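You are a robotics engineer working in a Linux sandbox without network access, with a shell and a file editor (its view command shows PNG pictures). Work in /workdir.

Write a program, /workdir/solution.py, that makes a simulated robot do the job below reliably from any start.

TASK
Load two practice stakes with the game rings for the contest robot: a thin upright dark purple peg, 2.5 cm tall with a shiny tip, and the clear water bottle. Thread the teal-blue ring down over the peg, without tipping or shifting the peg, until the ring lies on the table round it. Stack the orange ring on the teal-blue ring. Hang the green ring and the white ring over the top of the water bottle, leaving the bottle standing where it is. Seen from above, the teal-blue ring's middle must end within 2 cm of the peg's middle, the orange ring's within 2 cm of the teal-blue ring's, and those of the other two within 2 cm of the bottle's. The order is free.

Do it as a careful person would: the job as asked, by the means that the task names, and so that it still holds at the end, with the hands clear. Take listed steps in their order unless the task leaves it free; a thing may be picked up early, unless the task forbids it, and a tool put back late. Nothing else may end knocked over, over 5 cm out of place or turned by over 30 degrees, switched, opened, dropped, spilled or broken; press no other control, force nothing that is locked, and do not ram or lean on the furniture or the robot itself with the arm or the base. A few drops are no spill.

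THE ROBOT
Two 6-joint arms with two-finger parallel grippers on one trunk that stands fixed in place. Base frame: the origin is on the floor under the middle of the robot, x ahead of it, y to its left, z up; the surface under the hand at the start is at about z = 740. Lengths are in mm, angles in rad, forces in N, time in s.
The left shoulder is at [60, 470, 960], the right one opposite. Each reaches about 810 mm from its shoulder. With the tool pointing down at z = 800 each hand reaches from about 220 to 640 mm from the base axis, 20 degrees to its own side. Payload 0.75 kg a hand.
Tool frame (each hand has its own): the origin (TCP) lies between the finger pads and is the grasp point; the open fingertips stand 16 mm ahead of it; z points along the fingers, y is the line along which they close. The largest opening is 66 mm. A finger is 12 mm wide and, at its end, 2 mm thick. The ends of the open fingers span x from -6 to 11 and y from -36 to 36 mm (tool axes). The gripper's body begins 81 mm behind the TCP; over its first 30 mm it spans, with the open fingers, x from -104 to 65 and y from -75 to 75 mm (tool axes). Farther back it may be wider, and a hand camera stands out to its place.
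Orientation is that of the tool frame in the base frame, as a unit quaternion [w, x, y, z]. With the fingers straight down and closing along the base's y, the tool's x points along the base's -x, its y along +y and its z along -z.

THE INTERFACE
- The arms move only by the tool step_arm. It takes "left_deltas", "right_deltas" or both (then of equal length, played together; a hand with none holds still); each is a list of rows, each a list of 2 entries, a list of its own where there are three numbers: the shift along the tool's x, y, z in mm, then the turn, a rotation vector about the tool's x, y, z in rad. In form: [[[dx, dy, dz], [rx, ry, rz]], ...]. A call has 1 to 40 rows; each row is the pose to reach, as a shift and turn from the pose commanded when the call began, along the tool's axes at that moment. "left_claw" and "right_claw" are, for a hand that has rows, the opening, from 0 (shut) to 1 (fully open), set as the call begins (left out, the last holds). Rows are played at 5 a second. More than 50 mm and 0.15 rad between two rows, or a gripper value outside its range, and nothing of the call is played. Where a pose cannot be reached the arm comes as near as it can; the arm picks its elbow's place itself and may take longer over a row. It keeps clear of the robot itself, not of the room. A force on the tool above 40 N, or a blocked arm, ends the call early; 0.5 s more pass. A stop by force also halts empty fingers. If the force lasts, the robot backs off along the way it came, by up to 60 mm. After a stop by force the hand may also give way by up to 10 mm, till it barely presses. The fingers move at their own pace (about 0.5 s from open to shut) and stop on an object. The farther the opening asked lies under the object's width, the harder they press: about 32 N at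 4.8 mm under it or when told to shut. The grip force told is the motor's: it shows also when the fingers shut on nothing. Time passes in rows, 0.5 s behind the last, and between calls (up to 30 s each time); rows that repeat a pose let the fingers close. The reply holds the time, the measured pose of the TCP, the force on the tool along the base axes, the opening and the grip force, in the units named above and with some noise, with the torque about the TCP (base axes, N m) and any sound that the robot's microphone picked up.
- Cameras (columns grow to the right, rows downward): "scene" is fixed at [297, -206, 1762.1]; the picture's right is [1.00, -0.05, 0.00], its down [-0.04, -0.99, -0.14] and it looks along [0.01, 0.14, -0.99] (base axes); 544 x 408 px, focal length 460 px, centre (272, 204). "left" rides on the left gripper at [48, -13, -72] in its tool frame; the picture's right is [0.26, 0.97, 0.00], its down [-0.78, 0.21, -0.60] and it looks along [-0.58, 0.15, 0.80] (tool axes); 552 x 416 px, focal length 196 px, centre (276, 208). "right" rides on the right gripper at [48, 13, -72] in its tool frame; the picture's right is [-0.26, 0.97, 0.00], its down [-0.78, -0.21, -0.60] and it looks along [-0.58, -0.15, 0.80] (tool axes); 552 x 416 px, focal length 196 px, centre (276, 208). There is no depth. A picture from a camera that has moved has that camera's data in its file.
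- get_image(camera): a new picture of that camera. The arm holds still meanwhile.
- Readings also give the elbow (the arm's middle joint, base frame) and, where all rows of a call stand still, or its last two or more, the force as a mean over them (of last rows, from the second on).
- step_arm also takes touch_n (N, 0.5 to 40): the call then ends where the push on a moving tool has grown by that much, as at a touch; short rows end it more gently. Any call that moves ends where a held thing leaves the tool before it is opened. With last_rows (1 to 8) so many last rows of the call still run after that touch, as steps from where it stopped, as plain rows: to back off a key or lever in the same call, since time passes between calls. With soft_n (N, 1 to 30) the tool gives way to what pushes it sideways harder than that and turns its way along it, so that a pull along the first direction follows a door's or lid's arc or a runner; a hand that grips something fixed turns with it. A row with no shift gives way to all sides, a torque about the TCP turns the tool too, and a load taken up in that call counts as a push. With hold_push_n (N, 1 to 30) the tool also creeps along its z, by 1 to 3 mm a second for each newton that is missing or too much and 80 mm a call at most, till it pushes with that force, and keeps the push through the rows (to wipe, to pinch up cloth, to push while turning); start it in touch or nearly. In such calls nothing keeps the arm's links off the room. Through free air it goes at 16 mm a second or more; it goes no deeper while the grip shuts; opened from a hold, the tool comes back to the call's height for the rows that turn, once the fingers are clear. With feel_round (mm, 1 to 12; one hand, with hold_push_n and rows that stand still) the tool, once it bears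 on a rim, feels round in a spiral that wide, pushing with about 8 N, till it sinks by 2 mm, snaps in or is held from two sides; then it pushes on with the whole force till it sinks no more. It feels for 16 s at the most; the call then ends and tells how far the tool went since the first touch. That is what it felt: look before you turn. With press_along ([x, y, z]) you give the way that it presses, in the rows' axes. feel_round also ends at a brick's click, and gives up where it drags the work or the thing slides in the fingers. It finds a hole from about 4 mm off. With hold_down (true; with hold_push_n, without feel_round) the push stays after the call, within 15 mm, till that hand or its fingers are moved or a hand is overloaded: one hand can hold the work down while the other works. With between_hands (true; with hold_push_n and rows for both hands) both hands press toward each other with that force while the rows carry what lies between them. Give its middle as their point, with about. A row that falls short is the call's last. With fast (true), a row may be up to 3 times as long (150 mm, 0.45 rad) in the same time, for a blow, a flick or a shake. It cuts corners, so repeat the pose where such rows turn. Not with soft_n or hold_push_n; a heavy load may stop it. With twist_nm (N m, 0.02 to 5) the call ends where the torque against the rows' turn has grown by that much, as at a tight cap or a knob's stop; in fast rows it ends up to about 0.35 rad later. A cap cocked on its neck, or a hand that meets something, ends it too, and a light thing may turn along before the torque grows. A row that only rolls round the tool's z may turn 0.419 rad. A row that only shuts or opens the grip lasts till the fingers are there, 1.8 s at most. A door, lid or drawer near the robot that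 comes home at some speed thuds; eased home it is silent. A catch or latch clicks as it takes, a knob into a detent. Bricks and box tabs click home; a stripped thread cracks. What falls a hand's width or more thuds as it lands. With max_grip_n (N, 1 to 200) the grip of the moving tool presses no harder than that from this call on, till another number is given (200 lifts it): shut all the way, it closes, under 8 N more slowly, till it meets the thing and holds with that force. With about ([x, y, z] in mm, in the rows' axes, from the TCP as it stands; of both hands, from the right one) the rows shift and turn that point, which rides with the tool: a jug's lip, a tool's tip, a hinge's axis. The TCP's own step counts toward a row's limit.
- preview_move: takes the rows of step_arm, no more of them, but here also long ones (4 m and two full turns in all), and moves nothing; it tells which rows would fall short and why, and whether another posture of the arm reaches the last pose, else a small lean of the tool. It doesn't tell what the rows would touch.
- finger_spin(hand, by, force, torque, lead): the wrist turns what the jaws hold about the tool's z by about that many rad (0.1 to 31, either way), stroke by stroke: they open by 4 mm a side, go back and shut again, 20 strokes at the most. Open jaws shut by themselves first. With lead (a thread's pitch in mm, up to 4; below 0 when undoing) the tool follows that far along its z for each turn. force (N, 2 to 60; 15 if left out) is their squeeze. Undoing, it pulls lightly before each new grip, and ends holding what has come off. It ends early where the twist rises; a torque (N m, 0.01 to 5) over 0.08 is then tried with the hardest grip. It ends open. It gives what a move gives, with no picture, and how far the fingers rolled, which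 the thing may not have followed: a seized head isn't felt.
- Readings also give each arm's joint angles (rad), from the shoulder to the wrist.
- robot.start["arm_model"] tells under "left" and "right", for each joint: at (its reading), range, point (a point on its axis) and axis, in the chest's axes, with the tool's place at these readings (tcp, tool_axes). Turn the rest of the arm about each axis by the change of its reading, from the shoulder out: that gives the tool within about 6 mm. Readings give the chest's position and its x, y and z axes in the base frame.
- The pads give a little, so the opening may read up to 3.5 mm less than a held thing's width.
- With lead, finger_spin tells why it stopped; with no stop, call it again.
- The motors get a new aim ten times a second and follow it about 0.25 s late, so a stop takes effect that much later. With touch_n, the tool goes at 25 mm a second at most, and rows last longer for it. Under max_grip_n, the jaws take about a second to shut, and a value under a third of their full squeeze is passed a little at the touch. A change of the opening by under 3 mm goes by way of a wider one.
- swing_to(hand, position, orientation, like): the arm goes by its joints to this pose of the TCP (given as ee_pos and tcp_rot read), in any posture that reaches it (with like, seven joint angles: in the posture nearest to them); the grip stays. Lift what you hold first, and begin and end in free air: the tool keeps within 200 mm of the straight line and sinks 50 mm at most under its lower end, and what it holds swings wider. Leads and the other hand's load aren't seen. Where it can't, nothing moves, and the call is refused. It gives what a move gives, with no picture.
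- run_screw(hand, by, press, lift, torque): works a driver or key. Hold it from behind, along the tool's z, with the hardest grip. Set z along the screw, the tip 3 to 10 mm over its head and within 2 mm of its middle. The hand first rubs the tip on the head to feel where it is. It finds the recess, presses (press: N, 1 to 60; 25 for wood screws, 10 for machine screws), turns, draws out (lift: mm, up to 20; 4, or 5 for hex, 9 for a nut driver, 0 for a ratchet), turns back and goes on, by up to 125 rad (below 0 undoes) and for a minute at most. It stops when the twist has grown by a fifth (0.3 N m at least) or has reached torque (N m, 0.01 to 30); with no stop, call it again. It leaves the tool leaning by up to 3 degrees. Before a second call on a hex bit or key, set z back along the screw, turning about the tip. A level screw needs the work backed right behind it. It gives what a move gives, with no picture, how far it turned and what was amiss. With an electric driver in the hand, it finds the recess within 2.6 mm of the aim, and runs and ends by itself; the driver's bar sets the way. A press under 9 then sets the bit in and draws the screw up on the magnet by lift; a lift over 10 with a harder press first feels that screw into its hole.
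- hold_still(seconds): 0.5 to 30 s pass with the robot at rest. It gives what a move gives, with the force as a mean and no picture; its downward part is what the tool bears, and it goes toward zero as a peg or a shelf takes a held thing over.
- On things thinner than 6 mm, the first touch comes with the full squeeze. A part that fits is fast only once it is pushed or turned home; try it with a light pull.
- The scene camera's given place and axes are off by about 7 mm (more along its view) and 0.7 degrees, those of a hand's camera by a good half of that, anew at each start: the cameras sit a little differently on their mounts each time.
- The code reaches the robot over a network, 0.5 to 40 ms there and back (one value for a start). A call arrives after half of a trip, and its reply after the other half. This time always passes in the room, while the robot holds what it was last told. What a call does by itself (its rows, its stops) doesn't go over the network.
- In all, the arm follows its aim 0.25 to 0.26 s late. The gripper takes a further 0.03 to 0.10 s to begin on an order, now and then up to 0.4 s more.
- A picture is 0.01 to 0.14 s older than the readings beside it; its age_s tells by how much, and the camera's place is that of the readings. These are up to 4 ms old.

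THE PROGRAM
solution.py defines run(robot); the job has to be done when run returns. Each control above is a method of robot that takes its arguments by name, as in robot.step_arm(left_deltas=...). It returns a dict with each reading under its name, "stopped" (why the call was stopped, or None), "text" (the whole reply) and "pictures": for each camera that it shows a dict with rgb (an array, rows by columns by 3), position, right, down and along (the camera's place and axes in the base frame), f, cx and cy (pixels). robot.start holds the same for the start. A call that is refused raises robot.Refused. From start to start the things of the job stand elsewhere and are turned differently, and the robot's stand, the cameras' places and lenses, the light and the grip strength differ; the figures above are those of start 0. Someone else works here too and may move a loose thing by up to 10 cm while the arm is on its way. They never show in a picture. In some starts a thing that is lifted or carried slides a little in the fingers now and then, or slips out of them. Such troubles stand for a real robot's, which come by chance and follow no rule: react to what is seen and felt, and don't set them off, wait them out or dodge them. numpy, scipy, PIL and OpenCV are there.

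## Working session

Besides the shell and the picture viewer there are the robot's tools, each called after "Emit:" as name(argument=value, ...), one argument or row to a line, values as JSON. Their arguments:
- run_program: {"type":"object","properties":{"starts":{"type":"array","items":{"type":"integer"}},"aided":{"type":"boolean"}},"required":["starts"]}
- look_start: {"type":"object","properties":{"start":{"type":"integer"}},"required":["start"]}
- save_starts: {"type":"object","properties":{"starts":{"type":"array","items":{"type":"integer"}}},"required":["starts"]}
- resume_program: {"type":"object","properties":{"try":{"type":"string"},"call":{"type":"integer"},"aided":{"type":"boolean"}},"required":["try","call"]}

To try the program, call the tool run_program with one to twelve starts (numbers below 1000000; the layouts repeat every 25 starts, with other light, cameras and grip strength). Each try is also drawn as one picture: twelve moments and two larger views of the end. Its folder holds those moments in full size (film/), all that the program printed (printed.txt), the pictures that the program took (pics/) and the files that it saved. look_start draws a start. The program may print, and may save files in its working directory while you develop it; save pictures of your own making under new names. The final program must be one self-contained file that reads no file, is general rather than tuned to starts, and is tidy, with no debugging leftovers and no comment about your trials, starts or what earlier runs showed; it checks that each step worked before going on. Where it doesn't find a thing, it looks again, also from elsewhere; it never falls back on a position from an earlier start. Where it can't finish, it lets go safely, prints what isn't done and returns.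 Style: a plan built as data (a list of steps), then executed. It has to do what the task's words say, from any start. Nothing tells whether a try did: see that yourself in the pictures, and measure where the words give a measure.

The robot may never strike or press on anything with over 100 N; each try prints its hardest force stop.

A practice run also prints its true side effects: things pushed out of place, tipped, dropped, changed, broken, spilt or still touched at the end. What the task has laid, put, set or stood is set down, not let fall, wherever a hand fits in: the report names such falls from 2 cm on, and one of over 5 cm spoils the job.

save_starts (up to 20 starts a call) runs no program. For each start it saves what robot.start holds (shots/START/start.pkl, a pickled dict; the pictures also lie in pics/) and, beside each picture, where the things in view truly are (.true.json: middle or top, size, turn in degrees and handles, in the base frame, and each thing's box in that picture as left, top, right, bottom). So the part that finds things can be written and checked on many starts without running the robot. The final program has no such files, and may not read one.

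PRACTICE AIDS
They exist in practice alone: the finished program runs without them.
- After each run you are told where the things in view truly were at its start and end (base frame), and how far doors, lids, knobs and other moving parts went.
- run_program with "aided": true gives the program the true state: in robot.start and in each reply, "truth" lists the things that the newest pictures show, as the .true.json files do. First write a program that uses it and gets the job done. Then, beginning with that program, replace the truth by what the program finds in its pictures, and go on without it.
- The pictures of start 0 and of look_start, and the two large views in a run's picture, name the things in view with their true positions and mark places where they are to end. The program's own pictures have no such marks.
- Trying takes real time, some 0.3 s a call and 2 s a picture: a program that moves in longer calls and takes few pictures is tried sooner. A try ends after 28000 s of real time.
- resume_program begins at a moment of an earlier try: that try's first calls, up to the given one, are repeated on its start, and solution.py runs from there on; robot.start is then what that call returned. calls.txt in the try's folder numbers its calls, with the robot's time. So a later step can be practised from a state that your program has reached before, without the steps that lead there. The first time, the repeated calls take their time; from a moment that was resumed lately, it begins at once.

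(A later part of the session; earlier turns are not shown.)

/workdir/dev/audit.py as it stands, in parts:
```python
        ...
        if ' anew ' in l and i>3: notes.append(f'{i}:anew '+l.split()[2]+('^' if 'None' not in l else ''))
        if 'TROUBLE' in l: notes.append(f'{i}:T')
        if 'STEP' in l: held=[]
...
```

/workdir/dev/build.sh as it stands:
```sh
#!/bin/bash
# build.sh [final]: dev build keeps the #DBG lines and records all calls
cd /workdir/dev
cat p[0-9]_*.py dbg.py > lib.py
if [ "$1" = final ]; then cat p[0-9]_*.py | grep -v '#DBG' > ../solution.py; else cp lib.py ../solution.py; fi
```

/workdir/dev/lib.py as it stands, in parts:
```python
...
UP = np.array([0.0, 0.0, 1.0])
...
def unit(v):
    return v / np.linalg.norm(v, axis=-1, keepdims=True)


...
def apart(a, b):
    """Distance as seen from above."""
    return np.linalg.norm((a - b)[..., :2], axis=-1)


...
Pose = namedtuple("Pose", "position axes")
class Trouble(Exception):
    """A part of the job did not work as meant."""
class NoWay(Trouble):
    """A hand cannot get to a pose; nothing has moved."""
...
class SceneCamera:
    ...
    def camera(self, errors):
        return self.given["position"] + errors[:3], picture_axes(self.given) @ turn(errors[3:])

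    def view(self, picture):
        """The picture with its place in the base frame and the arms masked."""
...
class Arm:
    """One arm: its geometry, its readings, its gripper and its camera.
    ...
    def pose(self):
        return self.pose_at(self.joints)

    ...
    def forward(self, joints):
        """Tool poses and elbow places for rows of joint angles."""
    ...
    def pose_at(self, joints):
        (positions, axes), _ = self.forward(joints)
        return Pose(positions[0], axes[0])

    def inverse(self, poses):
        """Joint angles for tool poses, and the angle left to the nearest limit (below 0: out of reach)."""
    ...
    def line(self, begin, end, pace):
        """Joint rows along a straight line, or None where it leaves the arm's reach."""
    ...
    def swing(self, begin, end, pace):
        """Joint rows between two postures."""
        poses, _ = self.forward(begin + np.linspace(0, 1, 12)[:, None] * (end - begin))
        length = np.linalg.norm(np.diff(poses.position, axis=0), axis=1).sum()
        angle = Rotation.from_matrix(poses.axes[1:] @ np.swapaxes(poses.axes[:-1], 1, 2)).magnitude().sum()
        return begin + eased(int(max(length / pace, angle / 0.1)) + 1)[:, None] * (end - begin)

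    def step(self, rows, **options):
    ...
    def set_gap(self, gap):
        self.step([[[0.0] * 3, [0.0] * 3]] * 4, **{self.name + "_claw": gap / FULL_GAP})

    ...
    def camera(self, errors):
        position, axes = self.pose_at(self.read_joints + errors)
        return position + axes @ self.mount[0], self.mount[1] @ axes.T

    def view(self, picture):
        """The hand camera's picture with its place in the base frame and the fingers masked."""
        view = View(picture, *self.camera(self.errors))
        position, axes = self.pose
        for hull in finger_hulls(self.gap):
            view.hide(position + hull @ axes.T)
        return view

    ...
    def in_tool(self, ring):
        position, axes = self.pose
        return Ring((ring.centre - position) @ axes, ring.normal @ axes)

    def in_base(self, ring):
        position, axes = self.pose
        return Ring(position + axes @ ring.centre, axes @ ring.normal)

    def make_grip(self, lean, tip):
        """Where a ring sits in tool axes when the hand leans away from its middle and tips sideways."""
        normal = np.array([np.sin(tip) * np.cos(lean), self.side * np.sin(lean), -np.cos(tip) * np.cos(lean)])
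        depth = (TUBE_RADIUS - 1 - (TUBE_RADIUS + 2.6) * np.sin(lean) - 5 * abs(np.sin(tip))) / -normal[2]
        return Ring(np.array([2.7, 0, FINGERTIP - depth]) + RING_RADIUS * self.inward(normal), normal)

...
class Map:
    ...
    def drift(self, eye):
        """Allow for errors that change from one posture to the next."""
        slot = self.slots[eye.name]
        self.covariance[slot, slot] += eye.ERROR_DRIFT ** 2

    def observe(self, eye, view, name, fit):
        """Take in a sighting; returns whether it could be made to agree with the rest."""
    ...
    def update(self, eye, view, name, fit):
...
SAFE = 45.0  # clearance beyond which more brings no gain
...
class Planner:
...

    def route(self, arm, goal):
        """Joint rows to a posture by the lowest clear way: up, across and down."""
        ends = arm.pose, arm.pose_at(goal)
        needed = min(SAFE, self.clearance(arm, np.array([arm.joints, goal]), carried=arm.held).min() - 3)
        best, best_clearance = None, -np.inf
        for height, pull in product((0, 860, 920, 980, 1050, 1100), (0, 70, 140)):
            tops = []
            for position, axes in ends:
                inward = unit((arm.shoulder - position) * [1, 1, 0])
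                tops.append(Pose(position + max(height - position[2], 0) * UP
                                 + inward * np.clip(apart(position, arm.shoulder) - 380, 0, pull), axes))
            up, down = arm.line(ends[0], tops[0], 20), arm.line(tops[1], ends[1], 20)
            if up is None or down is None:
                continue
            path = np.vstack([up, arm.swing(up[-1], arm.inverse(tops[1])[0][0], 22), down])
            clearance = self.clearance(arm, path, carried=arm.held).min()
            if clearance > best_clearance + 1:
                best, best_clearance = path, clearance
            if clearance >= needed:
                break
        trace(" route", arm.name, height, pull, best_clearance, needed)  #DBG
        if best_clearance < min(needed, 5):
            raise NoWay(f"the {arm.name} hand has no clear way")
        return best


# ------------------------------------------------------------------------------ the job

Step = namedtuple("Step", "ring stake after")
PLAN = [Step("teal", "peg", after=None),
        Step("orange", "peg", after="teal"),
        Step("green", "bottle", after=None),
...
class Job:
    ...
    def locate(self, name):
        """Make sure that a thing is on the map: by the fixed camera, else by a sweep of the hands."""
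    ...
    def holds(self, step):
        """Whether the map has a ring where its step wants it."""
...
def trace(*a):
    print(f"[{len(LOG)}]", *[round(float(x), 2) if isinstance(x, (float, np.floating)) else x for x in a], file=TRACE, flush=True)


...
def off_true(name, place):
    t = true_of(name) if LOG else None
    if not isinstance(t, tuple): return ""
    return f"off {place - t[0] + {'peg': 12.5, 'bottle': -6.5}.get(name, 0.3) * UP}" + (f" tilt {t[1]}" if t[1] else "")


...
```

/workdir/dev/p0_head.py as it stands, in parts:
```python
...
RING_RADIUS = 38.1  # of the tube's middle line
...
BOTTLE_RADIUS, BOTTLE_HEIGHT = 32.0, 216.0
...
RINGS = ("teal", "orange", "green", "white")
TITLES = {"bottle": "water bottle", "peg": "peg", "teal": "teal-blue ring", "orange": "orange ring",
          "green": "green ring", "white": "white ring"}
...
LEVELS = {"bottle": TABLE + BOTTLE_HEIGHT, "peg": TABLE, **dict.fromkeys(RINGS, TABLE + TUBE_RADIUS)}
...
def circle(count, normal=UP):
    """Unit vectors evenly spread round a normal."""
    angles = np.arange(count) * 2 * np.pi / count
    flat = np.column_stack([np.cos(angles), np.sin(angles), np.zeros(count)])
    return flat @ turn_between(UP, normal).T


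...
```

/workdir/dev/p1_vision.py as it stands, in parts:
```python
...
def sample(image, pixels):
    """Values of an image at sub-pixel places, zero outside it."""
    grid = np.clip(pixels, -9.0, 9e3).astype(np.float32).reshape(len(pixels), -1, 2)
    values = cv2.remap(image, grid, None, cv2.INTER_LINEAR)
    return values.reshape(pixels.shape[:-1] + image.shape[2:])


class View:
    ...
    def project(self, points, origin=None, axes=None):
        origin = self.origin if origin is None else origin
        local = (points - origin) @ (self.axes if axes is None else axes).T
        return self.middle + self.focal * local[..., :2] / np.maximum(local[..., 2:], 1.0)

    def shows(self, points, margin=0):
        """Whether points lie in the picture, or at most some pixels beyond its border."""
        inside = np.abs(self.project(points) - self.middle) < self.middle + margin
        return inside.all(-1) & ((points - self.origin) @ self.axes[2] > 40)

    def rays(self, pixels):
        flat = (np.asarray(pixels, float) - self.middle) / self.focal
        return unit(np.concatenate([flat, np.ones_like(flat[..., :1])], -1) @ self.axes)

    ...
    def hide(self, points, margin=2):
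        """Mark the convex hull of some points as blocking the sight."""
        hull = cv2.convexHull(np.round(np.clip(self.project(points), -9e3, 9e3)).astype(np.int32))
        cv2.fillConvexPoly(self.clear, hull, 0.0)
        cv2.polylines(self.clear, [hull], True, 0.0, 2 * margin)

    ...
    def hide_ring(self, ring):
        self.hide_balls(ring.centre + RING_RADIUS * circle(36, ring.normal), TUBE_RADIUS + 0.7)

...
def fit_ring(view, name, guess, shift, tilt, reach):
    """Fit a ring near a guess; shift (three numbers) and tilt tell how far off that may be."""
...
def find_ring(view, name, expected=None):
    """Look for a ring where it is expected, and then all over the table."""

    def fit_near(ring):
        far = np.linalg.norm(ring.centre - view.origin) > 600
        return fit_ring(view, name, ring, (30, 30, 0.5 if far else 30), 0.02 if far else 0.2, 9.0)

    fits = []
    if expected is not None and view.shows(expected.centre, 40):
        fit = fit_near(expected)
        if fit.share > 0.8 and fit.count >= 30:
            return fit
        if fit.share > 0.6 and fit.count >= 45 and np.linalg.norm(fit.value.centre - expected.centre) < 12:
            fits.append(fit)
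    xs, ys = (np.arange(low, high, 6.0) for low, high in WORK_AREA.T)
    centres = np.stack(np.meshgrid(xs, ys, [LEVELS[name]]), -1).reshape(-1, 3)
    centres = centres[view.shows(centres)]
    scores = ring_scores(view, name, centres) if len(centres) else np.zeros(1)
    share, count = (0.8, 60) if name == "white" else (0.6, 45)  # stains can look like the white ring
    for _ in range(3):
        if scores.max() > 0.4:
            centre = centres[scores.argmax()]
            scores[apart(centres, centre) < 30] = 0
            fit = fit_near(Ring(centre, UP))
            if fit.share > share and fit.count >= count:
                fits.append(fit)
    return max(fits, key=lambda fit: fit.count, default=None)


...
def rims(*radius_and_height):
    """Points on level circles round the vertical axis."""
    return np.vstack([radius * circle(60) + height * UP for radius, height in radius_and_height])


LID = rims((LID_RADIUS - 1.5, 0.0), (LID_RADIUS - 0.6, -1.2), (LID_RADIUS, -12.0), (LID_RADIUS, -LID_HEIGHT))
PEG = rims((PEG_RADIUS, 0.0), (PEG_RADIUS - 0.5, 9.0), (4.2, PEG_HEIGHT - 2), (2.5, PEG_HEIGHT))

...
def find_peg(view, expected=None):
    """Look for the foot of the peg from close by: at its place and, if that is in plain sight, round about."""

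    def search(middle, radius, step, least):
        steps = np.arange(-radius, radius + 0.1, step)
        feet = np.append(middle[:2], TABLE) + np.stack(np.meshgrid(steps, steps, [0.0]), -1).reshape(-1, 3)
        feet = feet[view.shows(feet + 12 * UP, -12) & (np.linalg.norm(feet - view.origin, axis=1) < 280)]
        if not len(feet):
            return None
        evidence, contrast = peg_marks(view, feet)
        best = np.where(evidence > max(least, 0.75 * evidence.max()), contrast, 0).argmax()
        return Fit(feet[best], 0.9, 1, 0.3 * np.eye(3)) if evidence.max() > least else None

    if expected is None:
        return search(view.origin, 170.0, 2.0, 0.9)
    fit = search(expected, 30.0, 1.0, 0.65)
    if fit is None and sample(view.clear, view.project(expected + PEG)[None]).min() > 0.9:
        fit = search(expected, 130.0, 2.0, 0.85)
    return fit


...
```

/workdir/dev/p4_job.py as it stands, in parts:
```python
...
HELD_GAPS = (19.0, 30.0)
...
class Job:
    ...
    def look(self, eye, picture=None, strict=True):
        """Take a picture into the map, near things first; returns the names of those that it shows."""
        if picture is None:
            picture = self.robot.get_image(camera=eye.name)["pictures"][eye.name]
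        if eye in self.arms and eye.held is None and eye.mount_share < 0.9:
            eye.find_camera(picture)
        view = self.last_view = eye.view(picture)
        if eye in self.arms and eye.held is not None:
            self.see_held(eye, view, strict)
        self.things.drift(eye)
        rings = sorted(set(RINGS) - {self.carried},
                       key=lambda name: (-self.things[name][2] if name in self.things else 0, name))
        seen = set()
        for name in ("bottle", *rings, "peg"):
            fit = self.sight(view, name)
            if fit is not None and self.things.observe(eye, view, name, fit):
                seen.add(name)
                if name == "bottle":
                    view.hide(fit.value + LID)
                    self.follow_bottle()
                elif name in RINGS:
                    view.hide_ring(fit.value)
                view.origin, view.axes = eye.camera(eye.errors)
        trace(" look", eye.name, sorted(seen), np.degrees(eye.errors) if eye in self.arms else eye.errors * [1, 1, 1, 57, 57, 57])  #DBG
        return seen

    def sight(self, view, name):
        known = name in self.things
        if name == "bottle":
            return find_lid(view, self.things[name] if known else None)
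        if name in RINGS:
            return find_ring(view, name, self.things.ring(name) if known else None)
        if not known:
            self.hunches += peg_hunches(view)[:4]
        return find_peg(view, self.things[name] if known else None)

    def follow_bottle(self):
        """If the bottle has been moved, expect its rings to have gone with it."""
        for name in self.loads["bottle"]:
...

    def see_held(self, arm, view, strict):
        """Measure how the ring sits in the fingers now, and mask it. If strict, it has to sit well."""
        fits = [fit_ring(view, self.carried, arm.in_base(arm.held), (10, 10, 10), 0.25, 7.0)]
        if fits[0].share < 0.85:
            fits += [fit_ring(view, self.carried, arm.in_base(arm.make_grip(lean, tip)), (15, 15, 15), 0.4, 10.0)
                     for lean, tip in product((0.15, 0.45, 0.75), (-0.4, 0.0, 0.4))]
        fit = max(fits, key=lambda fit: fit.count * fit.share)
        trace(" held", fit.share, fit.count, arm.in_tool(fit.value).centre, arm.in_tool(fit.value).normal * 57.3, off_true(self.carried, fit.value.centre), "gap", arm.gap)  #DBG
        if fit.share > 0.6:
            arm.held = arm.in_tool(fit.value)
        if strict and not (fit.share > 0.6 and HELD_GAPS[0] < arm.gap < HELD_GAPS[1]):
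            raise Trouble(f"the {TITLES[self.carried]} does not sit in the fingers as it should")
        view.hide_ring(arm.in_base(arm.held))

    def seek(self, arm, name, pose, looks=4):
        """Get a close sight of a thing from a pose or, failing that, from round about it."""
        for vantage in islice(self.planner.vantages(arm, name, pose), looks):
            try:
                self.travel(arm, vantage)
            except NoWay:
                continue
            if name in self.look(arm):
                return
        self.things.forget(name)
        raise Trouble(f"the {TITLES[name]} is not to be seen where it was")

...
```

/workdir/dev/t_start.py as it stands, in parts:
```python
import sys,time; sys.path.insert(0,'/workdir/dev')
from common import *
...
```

View /workdir/dev/h.png

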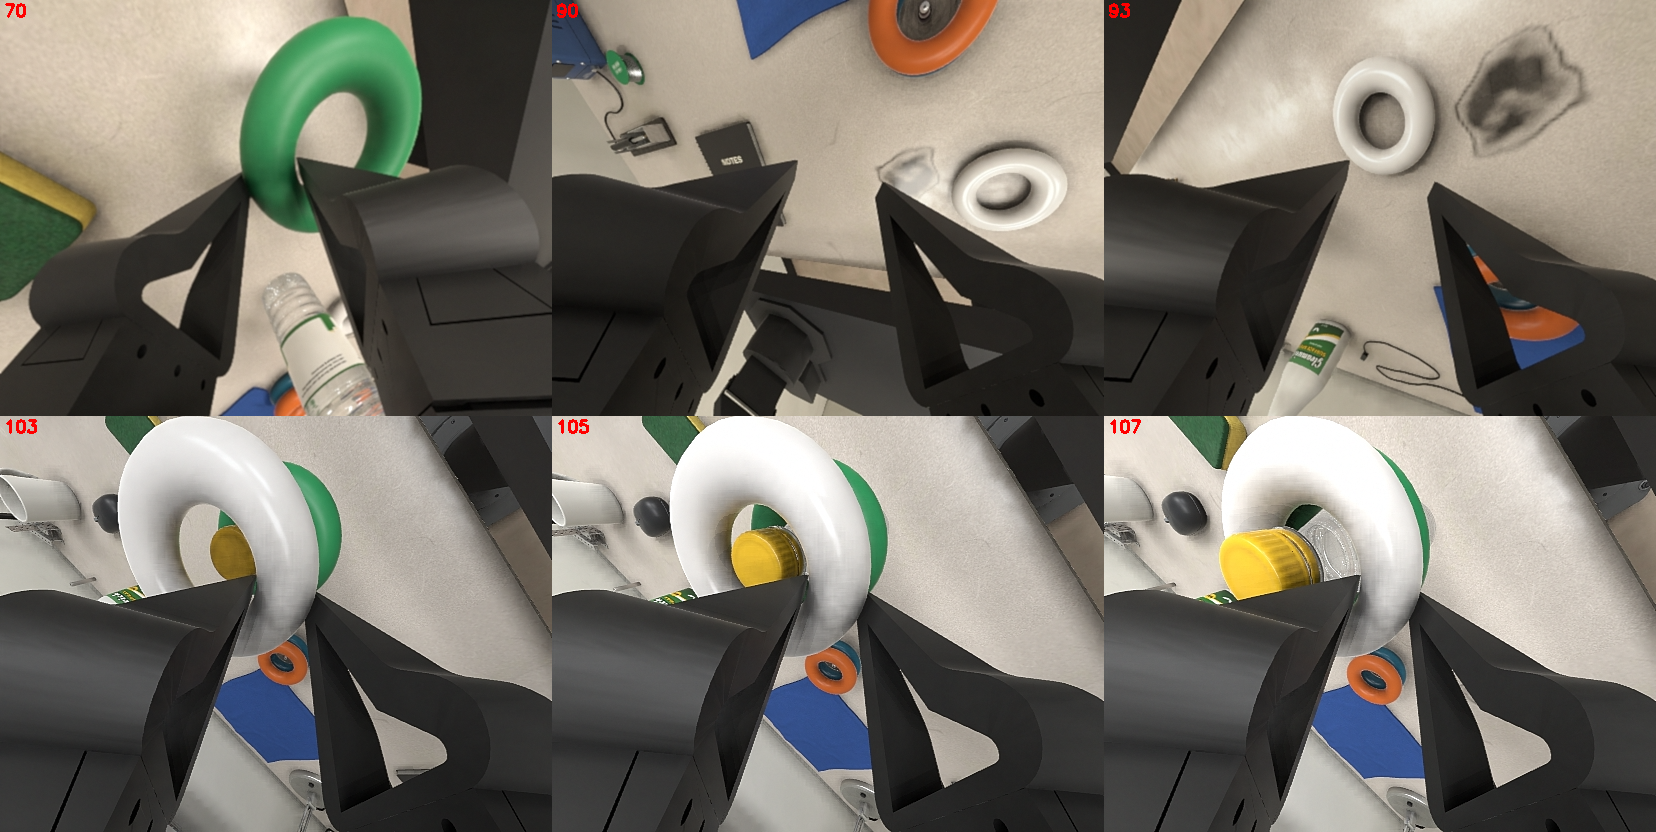

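```bash
cd /workdir/dev && python - <<'EOF'
s=open('p1_vision.py').read()
s=s.replace('''    """Look for a ring where it is expected, and then all over the table."""
''','''    """Look for a ring where it is expected and, unless that place is out of sight, all over the table."""
''')
s=s.replace('''            fits.append(fit)
    xs, ys = (np.arange(low''','''            fits.append(fit)
    if expected is not None and view.clear_share(expected.centre + RING_RADIUS * circle(20)) < 0.5:
        return fits[0] if fits else None
    xs, ys = (np.arange(low''')
s=s.replace('''    def rays(self, pixels):''','''    def clear_share(self, points):
        """The share of some points that are in the picture and not behind anything known."""
        return (sample(self.clear, self.project(points)[None])[0] * self.shows(points)).mean()

    def rays(self, pixels):''')
s=s.replace("if fit is None and sample(view.clear, view.project(expected + PEG)[None]).min() > 0.9:","if fit is None and view.clear_share(expected + PEG) > 0.95:")
s=s.replace('''PEG = rims((PEG''','''BOTTLE = rims((20.0, -47.0), (BOTTLE_RADIUS - 2, -90.0), (BOTTLE_RADIUS - 2, -BOTTLE_HEIGHT))
PEG = rims((PEG''')
open('p1_vision.py','w').write(s)
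s=open('p4_job.py').read()
old=s[s.index("        view = self.last_view = eye.view(picture)"):s.index("    def sight(self")]
new='''        view = self.last_view = eye.view(picture)
        if eye in self.arms and eye.held is not None:
            self.see_held(eye, view, strict)
        self.things.drift(eye)
        rings = sorted(set(RINGS) - {self.carried},
                       key=lambda name: (-self.things[name][2] if name in self.things else 0, name))
        seen = set()
        for name in ("bottle", *rings, "peg"):
            if "bottle" in self.things and name != "bottle" and not self.is_high(name):
                view.hide(self.things["bottle"] + BOTTLE)
            fit = self.sight(view, name)
            if fit is not None and self.things.observe(eye, view, name, fit):
                seen.add(name)
                if name == "bottle":
                    view.hide(fit.value + LID)
                    self.follow_bottle()
                elif name in RINGS:
                    view.hide_ring(fit.value)
                view.origin, view.axes = eye.camera(eye.errors)
        trace(" look", eye.name, sorted(seen), np.degrees(eye.errors) if eye in self.arms else eye.errors * [1, 1, 1, 57, 57, 57])  #DBG
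        return seen

    def is_high(self, name):
        return name in self.things and self.things[name][2] > LEVELS["bottle"] - 100

'''
s=s.replace(old,new)
old=s[s.index("    def see_held(self"):s.index("    def seek(self")]
new='''    def see_held(self, arm, view, strict):
        """Measure how the ring sits in the fingers now, and mask it. If strict, it has to sit well."""
        expected, clear = arm.in_base(arm.held), view.clear.copy()
        if "bottle" in self.things and expected.centre[2] < self.things["bottle"][2]:
            view.hide(self.things["bottle"] + LID)
        fits = [fit_ring(view, self.carried, expected, (10, 10, 10), 0.25, 7.0)]
        if fits[0].share < 0.75:
            fits += [fit_ring(view, self.carried, arm.in_base(arm.make_grip(lean, tip)), (15, 15, 15), 0.4, 10.0)
                     for lean, tip in product((0.15, 0.45, 0.75), (-0.4, 0.0, 0.4))]
        fit = max(fits, key=lambda fit: fit.count * fit.share * (1.2 if fit is fits[0] else 1.0))
        trace(" held", fit.share, fit.count, arm.in_tool(fit.value).centre, arm.in_tool(fit.value).normal * 57.3, off_true(self.carried, fit.value.centre), "gap", arm.gap)  #DBG
        if fit.share > 0.65:
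            arm.held = arm.in_tool(fit.value)
        if strict and not (fit.share > 0.45 and HELD_GAPS[0] < arm.gap < HELD_GAPS[1]):
            raise Trouble(f"the {TITLES[self.carried]} does not sit in the fingers as it should")
        view.clear = clear
        view.hide_ring(arm.in_base(arm.held))

'''
s=s.replace(old,new)
open('p4_job.py','w').write(s)
EOF
./build.sh; python t_start.py | grep -c " -  *[a-z]"; python t_start.py | cut -c1-34 | grep "  -"; grep -h "held" ../runs/008_start3/trace.txt | sort -k3 -n | head -3 | cut -c1-150; grep -h "held" ../runs/010_start*/trace.txt | awk '$3<0.8{print $1}' | tr '\n' ' '
```

```text
1
 4 b   - t   4 o   2 g   6 w   4 p
[80]  held 0.61 48 [ 3.1 33.9 26.3] [  0.2  23.4 -52.3] off [0.3 6.4 2.1] gap 24.7
[107]  held 0.74 58 [ 2.9 33.3 26.7] [ -0.8  25.1 -51.5] off [-0.2  6.5  1.9] tilt 1 gap 26.2
[78]  held 0.76 60 [ 3.  33.7 26.1] [ -0.5  23.5 -52.2] off [-0.7  6.5  1.6] gap 24.7
[78] [103] [107] [80] [79] [94] [78] [103] 
```

Emit:
run_program(
  starts=[1015,2016,3017,4019,5020,6022,7023,8024,9002],
  aided=true,
)

```text
start 1015: the program ran to its end; ended at 196 s after 114 calls; force stops 0; side effects: none; picture: runs/011_start1015/film.png
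truly, at the start (base frame, mm): game ring middle [498.0, 337.0, 753.0], turned 93.0 degrees; side table top [610.0, 70.0, 740.0], turned -90.0 degrees; game ring middle [303.0, 294.0, 753.0], turned 176.0 degrees; game ring middle [296.0, -305.0, 753.0], turned 81.0 degrees; water bottle middle [374.0, -162.0, 846.0], turned -7.0 degrees; game ring middle [296.0, 24.0, 753.0], turned 4.0 degrees; stepped spacer stack middle [488.0, 3.0, 752.0], turned -90.0 degrees; lid middle [374.0, -162.0, 950.0], turned -7.0 degrees; build log middle [450.0, 530.0, 746.0], turned -90.0 degrees
truly, at the end (base frame, mm): game ring middle [489.0, 3.0, 753.0], turned -70.0 degrees; side table top [610.0, 70.0, 740.0], turned -90.0 degrees; game ring middle [489.0, 4.0, 779.0], turned -15.0 degrees; game ring middle [374.0, -162.0, 895.0], turned -22.0 degrees; water bottle middle [374.0, -162.0, 846.0], turned -7.0 degrees; game ring middle [373.0, -164.0, 921.0], turned -96.0 degrees; stepped spacer stack middle [488.0, 3.0, 752.0], turned -90.0 degrees; lid middle [374.0, -162.0, 950.0], turned -7.0 degrees; outlet tester middle [346.0, -441.0, 753.0], turned -60.0 degrees; sponge middle [460.0, -420.0, 756.0]; build log middle [450.0, 530.0, 746.0], turned -90.0 degrees
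truly, parts that move: surface cleaner trigger turns from 0 (shut) to 20 (open) degrees: -0 at the start, -0 to -0 on the way, -0 at the end; desk lamp switch slides from 0 (shut) to 2 (open) mm: -0 at the start, -0 to -0 on the way, -0 at the end; drive stick turns from -24 (shut) to 24 (open) degrees: 0 at the start, 0 to 0 on the way, 0 at the end
All four rings are on their stakes.

start 2016: the program ran to its end; ended at 204 s after 113 calls; force stops 0; side effects: none; picture: runs/011_start2016/film.png
truly, at the start (base frame, mm): game ring middle [401.0, 234.0, 753.0], turned 179.0 degrees; side table top [560.0, 70.0, 740.0], turned -90.0 degrees; game ring middle [242.0, 319.0, 753.0], turned 12.0 degrees; game ring middle [291.0, -310.0, 753.0], turned -179.0 degrees; water bottle middle [314.0, -129.0, 846.0], turned 115.0 degrees; game ring middle [243.0, 49.0, 753.0], turned 169.0 degrees; stepped spacer stack middle [399.0, 3.0, 752.0], turned -90.0 degrees; lid middle [314.0, -129.0, 950.0], turned 115.0 degrees
truly, at the end (base frame, mm): game ring middle [401.0, 3.0, 753.0], turned 9.0 degrees; side table top [560.0, 70.0, 740.0], turned -90.0 degrees; game ring middle [403.0, 5.0, 779.0], turned -169.0 degrees; game ring middle [313.0, -129.0, 895.0], turned 40.0 degrees; water bottle middle [314.0, -129.0, 846.0], turned 115.0 degrees; game ring middle [311.0, -125.0, 921.0], turned -109.0 degrees; outlet tester middle [296.0, -441.0, 753.0], turned -60.0 degrees; lid middle [314.0, -129.0, 950.0], turned 115.0 degrees; sponge middle [415.0, -420.0, 756.0]; lift stick middle [426.0, -663.0, 797.0], turned to -0.0 degrees (shut -24.0, open 24.0); conveyor button middle [489.0, -634.0, 784.0], slid to -0.0 (shut 0.0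, open 2.0)
truly, parts that move: lift stick turns from -24 (shut) to 24 (open) degrees: -0 at the start, -0 to -0 on the way, -0 at the end; drive stick turns from -24 (shut) to 24 (open) degrees: 0 at the start, 0 to 0 on the way, 0 at the end; surface cleaner trigger turns from 0 (shut) to 20 (open) degrees: -0 at the start, -0 to -0 on the way, -0 at the end; conveyor button slides from 0 (shut) to 2 (open) mm: -0 at the start, -0 to -0 on the way, -0 at the end
All four rings are on their stakes.

start 3017: the program ran to its end; ended at 204 s after 113 calls; force stops 0; side effects: none; picture: runs/011_start3017/film.png
truly, at the start (base frame, mm): game ring middle [490.0, 359.0, 753.0], turned 103.0 degrees; side table top [560.0, 70.0, 740.0], turned -90.0 degrees; game ring middle [266.0, 206.0, 753.0], turned 43.0 degrees; game ring middle [311.0, -274.0, 753.0], turned -147.0 degrees; water bottle middle [564.0, -100.0, 846.0], turned 54.0 degrees; game ring middle [297.0, -26.0, 753.0], turned 24.0 degrees; stepped spacer stack middle [464.0, 75.0, 752.0], turned -90.0 degrees; lid middle [564.0, -100.0, 950.0], turned 54.0 degrees
truly, at the end (base frame, mm): game ring middle [466.0, 73.0, 753.0], turned -77.0 degrees; side table top [560.0, 70.0, 740.0], turned -90.0 degrees; game ring middle [467.0, 75.0, 779.0], turned -137.0 degrees; game ring middle [564.0, -100.0, 897.0], turned 18.0 degrees; water bottle middle [564.0, -100.0, 846.0], turned 54.0 degrees; game ring middle [562.0, -102.0, 923.0], turned -85.0 degrees; stepped spacer stack middle [464.0, 75.0, 752.0], turned -90.0 degrees; outlet tester middle [296.0, -441.0, 753.0], turned -60.0 degrees; build log middle [400.0, 530.0, 746.0], turned -90.0 degrees; lift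 stick middle [426.0, -663.0, 797.0], turned to -0.0 degrees (shut -24.0, open 24.0); sponge middle [450.0, -380.0, 756.0]
truly, parts that move: lift stick turns from -24 (shut) to 24 (open) degrees: -0 at the start, -0 to -0 on the way, -0 at the end; drive stick turns from -24 (shut) to 24 (open) degrees: 0 at the start, 0 to 0 on the way, 0 at the end; surface cleaner trigger turns from 0 (shut) to 20 (open) degrees: -0 at the start, -0 to -0 on the way, -0 at the end; desk lamp switch slides from 0 (shut) to 2 (open) mm: -0 at the start, -0 to -0 on the way, -0 at the end
All four rings are on their stakes.

start 4019: the program ran to its end; ended at 189 s after 110 calls; force stops 0; side effects: none; picture: runs/011_start4019/film.png
truly, at the start (base frame, mm): game ring middle [535.0, 243.0, 753.0], turned -160.0 degrees; side table top [610.0, 20.0, 740.0], turned -90.0 degrees; game ring middle [315.0, 208.0, 753.0], turned 178.0 degrees; game ring middle [387.0, -233.0, 753.0], turned -99.0 degrees; water bottle middle [508.0, -81.0, 846.0], turned 28.0 degrees; game ring middle [306.0, -51.0, 753.0], turned 177.0 degrees; stepped spacer stack middle [540.0, 109.0, 752.0], turned -90.0 degrees; lid middle [508.0, -81.0, 950.0], turned 28.0 degrees
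truly, at the end (base frame, mm): game ring middle [540.0, 108.0, 753.0], turned 148.0 degrees; side table top [610.0, 20.0, 740.0], turned -90.0 degrees; game ring middle [540.0, 110.0, 779.0], turned 9.0 degrees; game ring middle [508.0, -81.0, 895.0], turned 43.0 degrees; water bottle middle [508.0, -81.0, 846.0], turned 28.0 degrees; game ring middle [506.0, -84.0, 921.0], turned 128.0 degrees; stepped spacer stack middle [540.0, 109.0, 752.0], turned -90.0 degrees; outlet tester middle [346.0, -491.0, 753.0], turned -60.0 degrees; build log middle [450.0, 480.0, 746.0], turned -90.0 degrees
truly, parts that move: vice jaw slides from 0 (shut) to 80 (open) mm: 0 at the start, 0 to 0 on the way, 0 at the end; surface cleaner trigger turns from 0 (shut) to 20 (open) degrees: -0 at the start, -0 to -0 on the way, -0 at the end; desk lamp switch slides from 0 (shut) to 2 (open) mm: -0 at the start, -0 to -0 on the way, -0 at the end
All four rings are on their stakes.

start 5020: the program ran to its end; ended at 201 s after 116 calls; force stops 0; side effects: none; picture: runs/011_start5020/film.png
truly, at the start (base frame, mm): game ring middle [467.0, 349.0, 753.0], turned 36.0 degrees; side table top [560.0, 70.0, 740.0], turned -90.0 degrees; game ring middle [309.0, 241.0, 753.0], turned -89.0 degrees; game ring middle [261.0, -321.0, 753.0], turned 105.0 degrees; water bottle middle [546.0, -268.0, 846.0], turned -105.0 degrees; game ring middle [312.0, -165.0, 753.0], turned 86.0 degrees; stepped spacer stack middle [434.0, 84.0, 752.0], turned -90.0 degrees; lid middle [546.0, -268.0, 950.0], turned -105.0 degrees
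truly, at the end (base frame, mm): game ring middle [433.0, 83.0, 753.0], turned 147.0 degrees; side table top [560.0, 70.0, 740.0], turned -90.0 degrees; game ring middle [434.0, 81.0, 779.0], turned 71.0 degrees; game ring middle [546.0, -268.0, 895.0], turned -90.0 degrees; water bottle middle [546.0, -268.0, 846.0], turned -105.0 degrees; game ring middle [544.0, -269.0, 921.0], turned -123.0 degrees; stepped spacer stack middle [434.0, 84.0, 752.0], turned -90.0 degrees; lid middle [546.0, -268.0, 950.0], turned -105.0 degrees; outlet tester middle [296.0, -441.0, 753.0], turned -60.0 degrees; sponge middle [450.0, -462.0, 756.0]; lift stick middle [426.0, -663.0, 797.0], turned to -0.0 degrees (shut -24.0, open 24.0); build log middle [400.0, 530.0, 746.0], turned -90.0 degrees
truly, parts that move: lift stick turns from -24 (shut) to 24 (open) degrees: -0 at the start, -0 to -0 on the way, -0 at the end; surface cleaner trigger turns from 0 (shut) to 20 (open) degrees: -0 at the start, -0 to -0 on the way, -0 at the end; desk lamp switch slides from 0 (shut) to 2 (open) mm: -0 at the start, -0 to -0 on the way, -0 at the end; drive stick turns from -24 (shut) to 24 (open) degrees: 0 at the start, 0 to 0 on the way, 0 at the end
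All four rings are on their stakes.

start 6022: the program ran to its end; ended at 196 s after 111 calls; force stops 0; side effects: none; picture: runs/011_start6022/film.png
truly, at the start (base frame, mm): game ring middle [504.0, 289.0, 753.0], turned 87.0 degrees; side table top [610.0, 20.0, 740.0], turned -90.0 degrees; game ring middle [329.0, 195.0, 753.0], turned -68.0 degrees; game ring middle [415.0, -224.0, 753.0], turned 16.0 degrees; water bottle middle [541.0, -45.0, 846.0], turned 174.0 degrees; game ring middle [345.0, -42.0, 753.0], turned -70.0 degrees; stepped spacer stack middle [501.0, 94.0, 752.0], turned -90.0 degrees; lid middle [541.0, -45.0, 950.0], turned 174.0 degrees
truly, at the end (base frame, mm): game ring middle [502.0, 93.0, 753.0], turned -52.0 degrees; side table top [610.0, 20.0, 740.0], turned -90.0 degrees; game ring middle [504.0, 94.0, 779.0], turned 123.0 degrees; game ring middle [541.0, -45.0, 895.0], turned -111.0 degrees; water bottle middle [541.0, -45.0, 846.0], turned 174.0 degrees; game ring middle [540.0, -47.0, 921.0], turned -134.0 degrees; stepped spacer stack middle [501.0, 94.0, 752.0], turned -90.0 degrees; outlet tester middle [346.0, -491.0, 753.0], turned -60.0 degrees; build log middle [450.0, 480.0, 746.0], turned -90.0 degrees; sponge middle [500.0, -382.0, 756.0]
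truly, parts that move: vice jaw slides from 0 (shut) to 80 (open) mm: 0 at the start, 0 to 0 on the way, 0 at the end; desk lamp switch slides from 0 (shut) to 2 (open) mm: -0 at the start, -0 to -0 on the way, -0 at the end; surface cleaner trigger turns from 0 (shut) to 20 (open) degrees: -0 at the start, -0 to -0 on the way, -0 at the end
All four rings are on their stakes.

start 7023: the program ran to its end; ended at 205 s after 112 calls; force stops 0; side effects: none; picture: runs/011_start7023/film.png
truly, at the start (base frame, mm): game ring middle [497.0, 249.0, 753.0], turned 3.0 degrees; side table top [610.0, 20.0, 740.0], turned -90.0 degrees; game ring middle [352.0, 43.0, 753.0], turned -103.0 degrees; game ring middle [450.0, -341.0, 753.0], turned 92.0 degrees; water bottle middle [527.0, -170.0, 846.0], turned 139.0 degrees; game ring middle [340.0, -113.0, 753.0], turned -169.0 degrees; stepped spacer stack middle [539.0, 35.0, 752.0], turned -90.0 degrees; lid middle [527.0, -170.0, 950.0], turned 139.0 degrees
truly, at the end (base frame, mm): game ring middle [540.0, 35.0, 753.0], turned -118.0 degrees; side table top [610.0, 20.0, 740.0], turned -90.0 degrees; game ring middle [540.0, 36.0, 779.0], turned 7.0 degrees; game ring middle [527.0, -170.0, 896.0], turned -32.0 degrees; water bottle middle [527.0, -170.0, 846.0], turned 139.0 degrees; game ring middle [524.0, -171.0, 922.0], turned -50.0 degrees; stepped spacer stack middle [539.0, 35.0, 752.0], turned -90.0 degrees; outlet tester middle [346.0, -491.0, 753.0], turned -60.0 degrees; sponge middle [467.0, -470.0, 756.0]; lid middle [527.0, -170.0, 950.0], turned 139.0 degrees; build log middle [450.0, 480.0, 746.0], turned -90.0 degrees
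truly, parts that move: vice jaw slides from 0 (shut) to 80 (open) mm: 0 at the start, 0 to 0 on the way, 0 at the end; surface cleaner trigger turns from 0 (shut) to 20 (open) degrees: -0 at the start, -0 to -0 on the way, -0 at the end; desk lamp switch slides from 0 (shut) to 2 (open) mm: -0 at the start, -0 to -0 on the way, -0 at the end
All four rings are on their stakes.

start 8024: the program ran to its end; ended at 188 s after 111 calls; force stops 0; side effects: none; picture: runs/011_start8024/film.png
truly, at the start (base frame, mm): game ring middle [488.0, 249.0, 753.0], turned 101.0 degrees; side table top [560.0, 70.0, 740.0], turned -90.0 degrees; game ring middle [257.0, 204.0, 753.0], turned 68.0 degrees; game ring middle [345.0, -334.0, 753.0], turned -90.0 degrees; water bottle middle [452.0, -236.0, 846.0], turned -6.0 degrees; game ring middle [328.0, -178.0, 753.0], turned -105.0 degrees; stepped spacer stack middle [442.0, 154.0, 752.0], turned -90.0 degrees; lid middle [452.0, -236.0, 950.0], turned -7.0 degrees
truly, at the end (base frame, mm): game ring middle [443.0, 151.0, 753.0], turned -40.0 degrees; side table top [560.0, 70.0, 740.0], turned -90.0 degrees; game ring middle [443.0, 154.0, 779.0], turned 8.0 degrees; game ring middle [452.0, -236.0, 897.0], turned 165.0 degrees; water bottle middle [452.0, -236.0, 846.0], turned -6.0 degrees; game ring middle [451.0, -238.0, 923.0], turned 45.0 degrees; stepped spacer stack middle [442.0, 154.0, 752.0], turned -90.0 degrees; lid middle [452.0, -236.0, 950.0], turned -6.0 degrees; outlet tester middle [296.0, -441.0, 753.0], turned -60.0 degrees; build log middle [400.0, 530.0, 746.0], turned -90.0 degrees; lift stick middle [426.0, -663.0, 797.0], turned to -0.0 degrees (shut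 -24.0, open 24.0); sponge middle [450.0, -476.0, 756.0]
truly, parts that move: lift stick turns from -24 (shut) to 24 (open) degrees: -0 at the start, -0 to -0 on the way, -0 at the end; desk lamp switch slides from 0 (shut) to 2 (open) mm: -0 at the start, -0 to -0 on the way, -0 at the end; surface cleaner trigger turns from 0 (shut) to 20 (open) degrees: -0 at the start, -0 to -0 on the way, -0 at the end; drive stick turns from -24 (shut) to 24 (open) degrees: 0 at the start, 0 to 0 on the way, 0 at the end
All four rings are on their stakes.

start 9002: the program ran to its end; ended at 206 s after 113 calls; force stops 0; side effects: none; picture: runs/011_start9002/film.png
truly, at the start (base frame, mm): game ring middle [469.0, 300.0, 753.0], turned -85.0 degrees; side table top [560.0, 70.0, 740.0], turned -90.0 degrees; game ring middle [275.0, 266.0, 753.0], turned -50.0 degrees; game ring middle [276.0, -302.0, 753.0], turned -98.0 degrees; water bottle middle [601.0, -182.0, 846.0], turned 35.0 degrees; game ring middle [358.0, -103.0, 753.0], turned 5.0 degrees; lid middle [601.0, -182.0, 950.0], turned 35.0 degrees
truly, at the end (base frame, mm): game ring middle [490.0, 77.0, 753.0], turned 116.0 degrees; side table top [560.0, 70.0, 740.0], turned -90.0 degrees; game ring middle [490.0, 78.0, 779.0], turned 131.0 degrees; game ring middle [601.0, -182.0, 895.0], turned 50.0 degrees; water bottle middle [601.0, -182.0, 846.0], turned 35.0 degrees; game ring middle [599.0, -183.0, 921.0], turned -155.0 degrees; stepped spacer stack middle [488.0, 78.0, 752.0], turned -90.0 degrees; outlet tester middle [296.0, -441.0, 753.0], turned -60.0 degrees; sponge middle [450.0, -450.0, 756.0]; lift stick middle [426.0, -663.0, 797.0], turned to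 -0.0 degrees (shut -24.0, open 24.0); build log middle [400.0, 530.0, 746.0], turned -90.0 degrees; drive stick middle [518.0, -647.0, 797.0], turned to 0.0 degrees (shut -24.0, open 24.0)
truly, parts that move: lift stick turns from -24 (shut) to 24 (open) degrees: -0 at the start, -0 to -0 on the way, -0 at the end; drive stick turns from -24 (shut) to 24 (open) degrees: 0 at the start, 0 to 0 on the way, 0 at the end; surface cleaner trigger turns from 0 (shut) to 20 (open) degrees: -0 at the start, -0 to -0 on the way, -0 at the end; desk lamp switch slides from 0 (shut) to 2 (open) mm: -0 at the start, -0 to -0 on the way, -0 at the end
All four rings are on their stakes.
```

```bash
cd /workdir/dev && python audit.py 011 && python - <<'EOF'
s=open('p3_room.py').read()
old=s[s.index("    def route(self"):]
new='''    def route(self, arm, goal):
        """Joint rows to a posture by the lowest clear way: up, across and down.

        Close to its ends the way may be as tight as they are; away from them it has to get wider.
        """
        ends = arm.pose, arm.pose_at(goal)
        at_ends = self.clearance(arm, np.array([arm.joints, goal]), carried=arm.held) - 3
        best, best_margin = None, -np.inf
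        for height, pull in product((0, 860, 920, 980, 1050, 1100), (0, 70, 140)):
            tops = []
            for position, axes in ends:
                inward = unit((arm.shoulder - position) * [1, 1, 0])
                tops.append(Pose(position + max(height - position[2], 0) * UP
                                 + inward * np.clip(apart(position, arm.shoulder) - 380, 0, pull), axes))
            up, down = arm.line(ends[0], tops[0], 20), arm.line(tops[1], ends[1], 20)
            if up is None or down is None:
                continue
            path = np.vstack([up, arm.swing(up[-1], arm.inverse(tops[1])[0][0], 22), down])
            positions = arm.forward(path)[0].position
            wanted = np.min([least + 0.3 * apart(positions, end.position) for least, end in zip(at_ends, ends)], 0)
            clearance = self.clearance(arm, path, carried=arm.held)
            margin = (clearance - np.minimum(wanted, SAFE)).min()
            if margin > best_margin + 1 and clearance.min() >= min(*at_ends, 5):
                best, best_margin = path, margin
            if best_margin >= 0:
                break
        trace(" route", arm.name, height, pull, best_margin, at_ends.min())  #DBG
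        if best is None:
            raise NoWay(f"the {arm.name} hand has no clear way")
        return best
'''
s=s.replace(old,new)
open('p3_room.py','w').write(s)
EOF
cat > faults.py <<'EOF'


# Faults injected by hand, for practice only.
SCENES = {0: (297, -206, 1762), 1: (556, -92, 1787), 2: (768, 167, 2074), 3: (523, 206, 1697), 4: (334, 665, 1342), 5: (380, -123, 1873),
          6: (-160, -517, 1418), 7: (155, -648, 1540), 9: (329, -81, 2150), 10: (501, -573, 1462), 11: (518, 152, 2091), 18: (-314, 513, 1339), 20: (-33, 123, 2136)}
FAULTS = {
    0: dict(drop={"teal": (2, .5), "green": (2, .6)}),
    1: dict(drop={"orange": (2, .95), "white": (2, .3)}),
    2: dict(drop={"teal": (1, .6), "green": (2, 1.), "white": (4, .5)}),
    3: dict(early={"teal": (60, 70), "green": (-30, 90)}, stake={"orange": (70, -50), "white": (-60, 70)}),
    5: dict(stake={"teal": (80, 50), "green": (60, -70)}, early={"orange": (20, -95), "white": (60, -60)}),
    7: dict(late={"teal": (-60, -60), "green": (50, 50)}, late_stake={"teal": (60, -50), "white": (-50, -50)}),
    9: dict(late={"white": (-20, 25), "orange": (10, 14)}, late_stake={"orange": (-22, 20), "green": (20, -22)}),
}
_plain_run = run


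def run(robot):
    here = np.array(robot.start["pictures"]["scene"]["position"])
    layout = min(SCENES, key=lambda k: np.linalg.norm(here - SCENES[k]))
    todo = {kind: dict(v) for kind, v in FAULTS.get(layout, {}).items()}
    now = dict(job=None, step=None, count=0)
    follow, do, bring, seek = Arm.follow, Job.do, Job.bring, Job.seek

    def shift(job, kind, names):
        way = todo.get(kind, {}).pop(now["step"].ring, None) if now["step"] else None
        if way:
            trace("FAULT", kind, names, way)
            for name in names:
                if name in job.things:
                    job.things.shift(name, np.array([*way, 0.0]))

    def my_follow(arm, path, *a):
        job = now["job"]
        now["count"] = now["count"] + 1 if arm.held is not None else 0
        spec = todo.get("drop", {}).get(job.carried) if job and arm.held is not None else None
        if spec and now["count"] == spec[0]:
            todo["drop"].pop(job.carried)
            follow(arm, path[:max(1, int(len(path) * spec[1]))], *a)
            trace("FAULT drop", job.carried, arm.pose.position)
            arm.set_gap(60); arm.set_gap(0)
            raise Trouble("injected slip")
        return follow(arm, path, *a)

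    def my_do(job, step):
        now.update(job=job, step=step)
        job.locate(step.stake)
        shift(job, "early", [step.ring])
        return do(job, step)

    def my_bring(job, arm, stake):
        shift(job, "stake", [stake, *job.loads[stake]])
        return bring(job, arm, stake)

    def my_seek(job, arm, name, *a, **k):
        seek(job, arm, name, *a, **k)
        if job.carried:
            shift(job, "late_stake", [now["step"].stake, *job.loads[now["step"].stake]])
        elif now["step"] and name == now["step"].ring and not job.holds(now["step"]) and now.get("seen") == name:
            pass

    pick_move = Arm.move

    def my_move(arm, goal, *a, **k):
        job = now["job"]
        way = todo.get("late", {}).get(now["step"].ring) if job and not job.carried and k.get("within") == (3.0, 6.0) else None
        if way:
            shift(job, "late", [now["step"].ring])
            goal = Pose(goal.position + [*way, 0], goal.axes)
        return pick_move(arm, goal, *a, **k)

    Arm.follow, Job.do, Job.bring, Job.seek, Arm.move = my_follow, my_do, my_bring, my_seek, my_move
    _plain_run(robot)
EOF
sed -i 's|^if \[ "$1" = final \].*|if [ "$1" = final ]; then cat p[0-9]_*.py \| grep -v "#DBG" > ../solution.py; elif [ "$1" = faults ]; then cat lib.py faults.py > ../solution.py; else cp lib.py ../solution.py; fi|' build.sh; ./build.sh faults; sed -i "s/if 'TROUBLE' in l: notes.append(f'{i}:T')/if 'TROUBLE' in l: notes.append(f'{i}:T')\n        if 'FAULT' in l: notes.append(f'{i}:FAULT '+' '.join(l.split()[2:4]))/" audit.py
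```

```text
011_start1015 clear 10 err 7.2 heldshare 0.82 thread 3.5 
011_start2016 clear 8 err 7.6 heldshare 0.85 thread 6.9 48:slide 5mm/9d, 106:chi23 l bottle
011_start3017 clear 8 err 6.7 heldshare 0.90 thread 3.6 
011_start4019 clear 10 err 5.7 heldshare 0.87 thread 2.8 
011_start5020 clear 4 err 6.7 heldshare 0.83 thread 3.7 
011_start6022 clear 9 err 8.8 heldshare 0.86 thread 3.4 
011_start7023 clear 6 err 4.9 heldshare 0.84 thread 3.8 24:slide 2mm/4d
011_start8024 clear 6 err 3.6 heldshare 0.82 thread 3.9 
011_start9002 clear 10 err 5.9 heldshare 0.85 thread 2.7 
```

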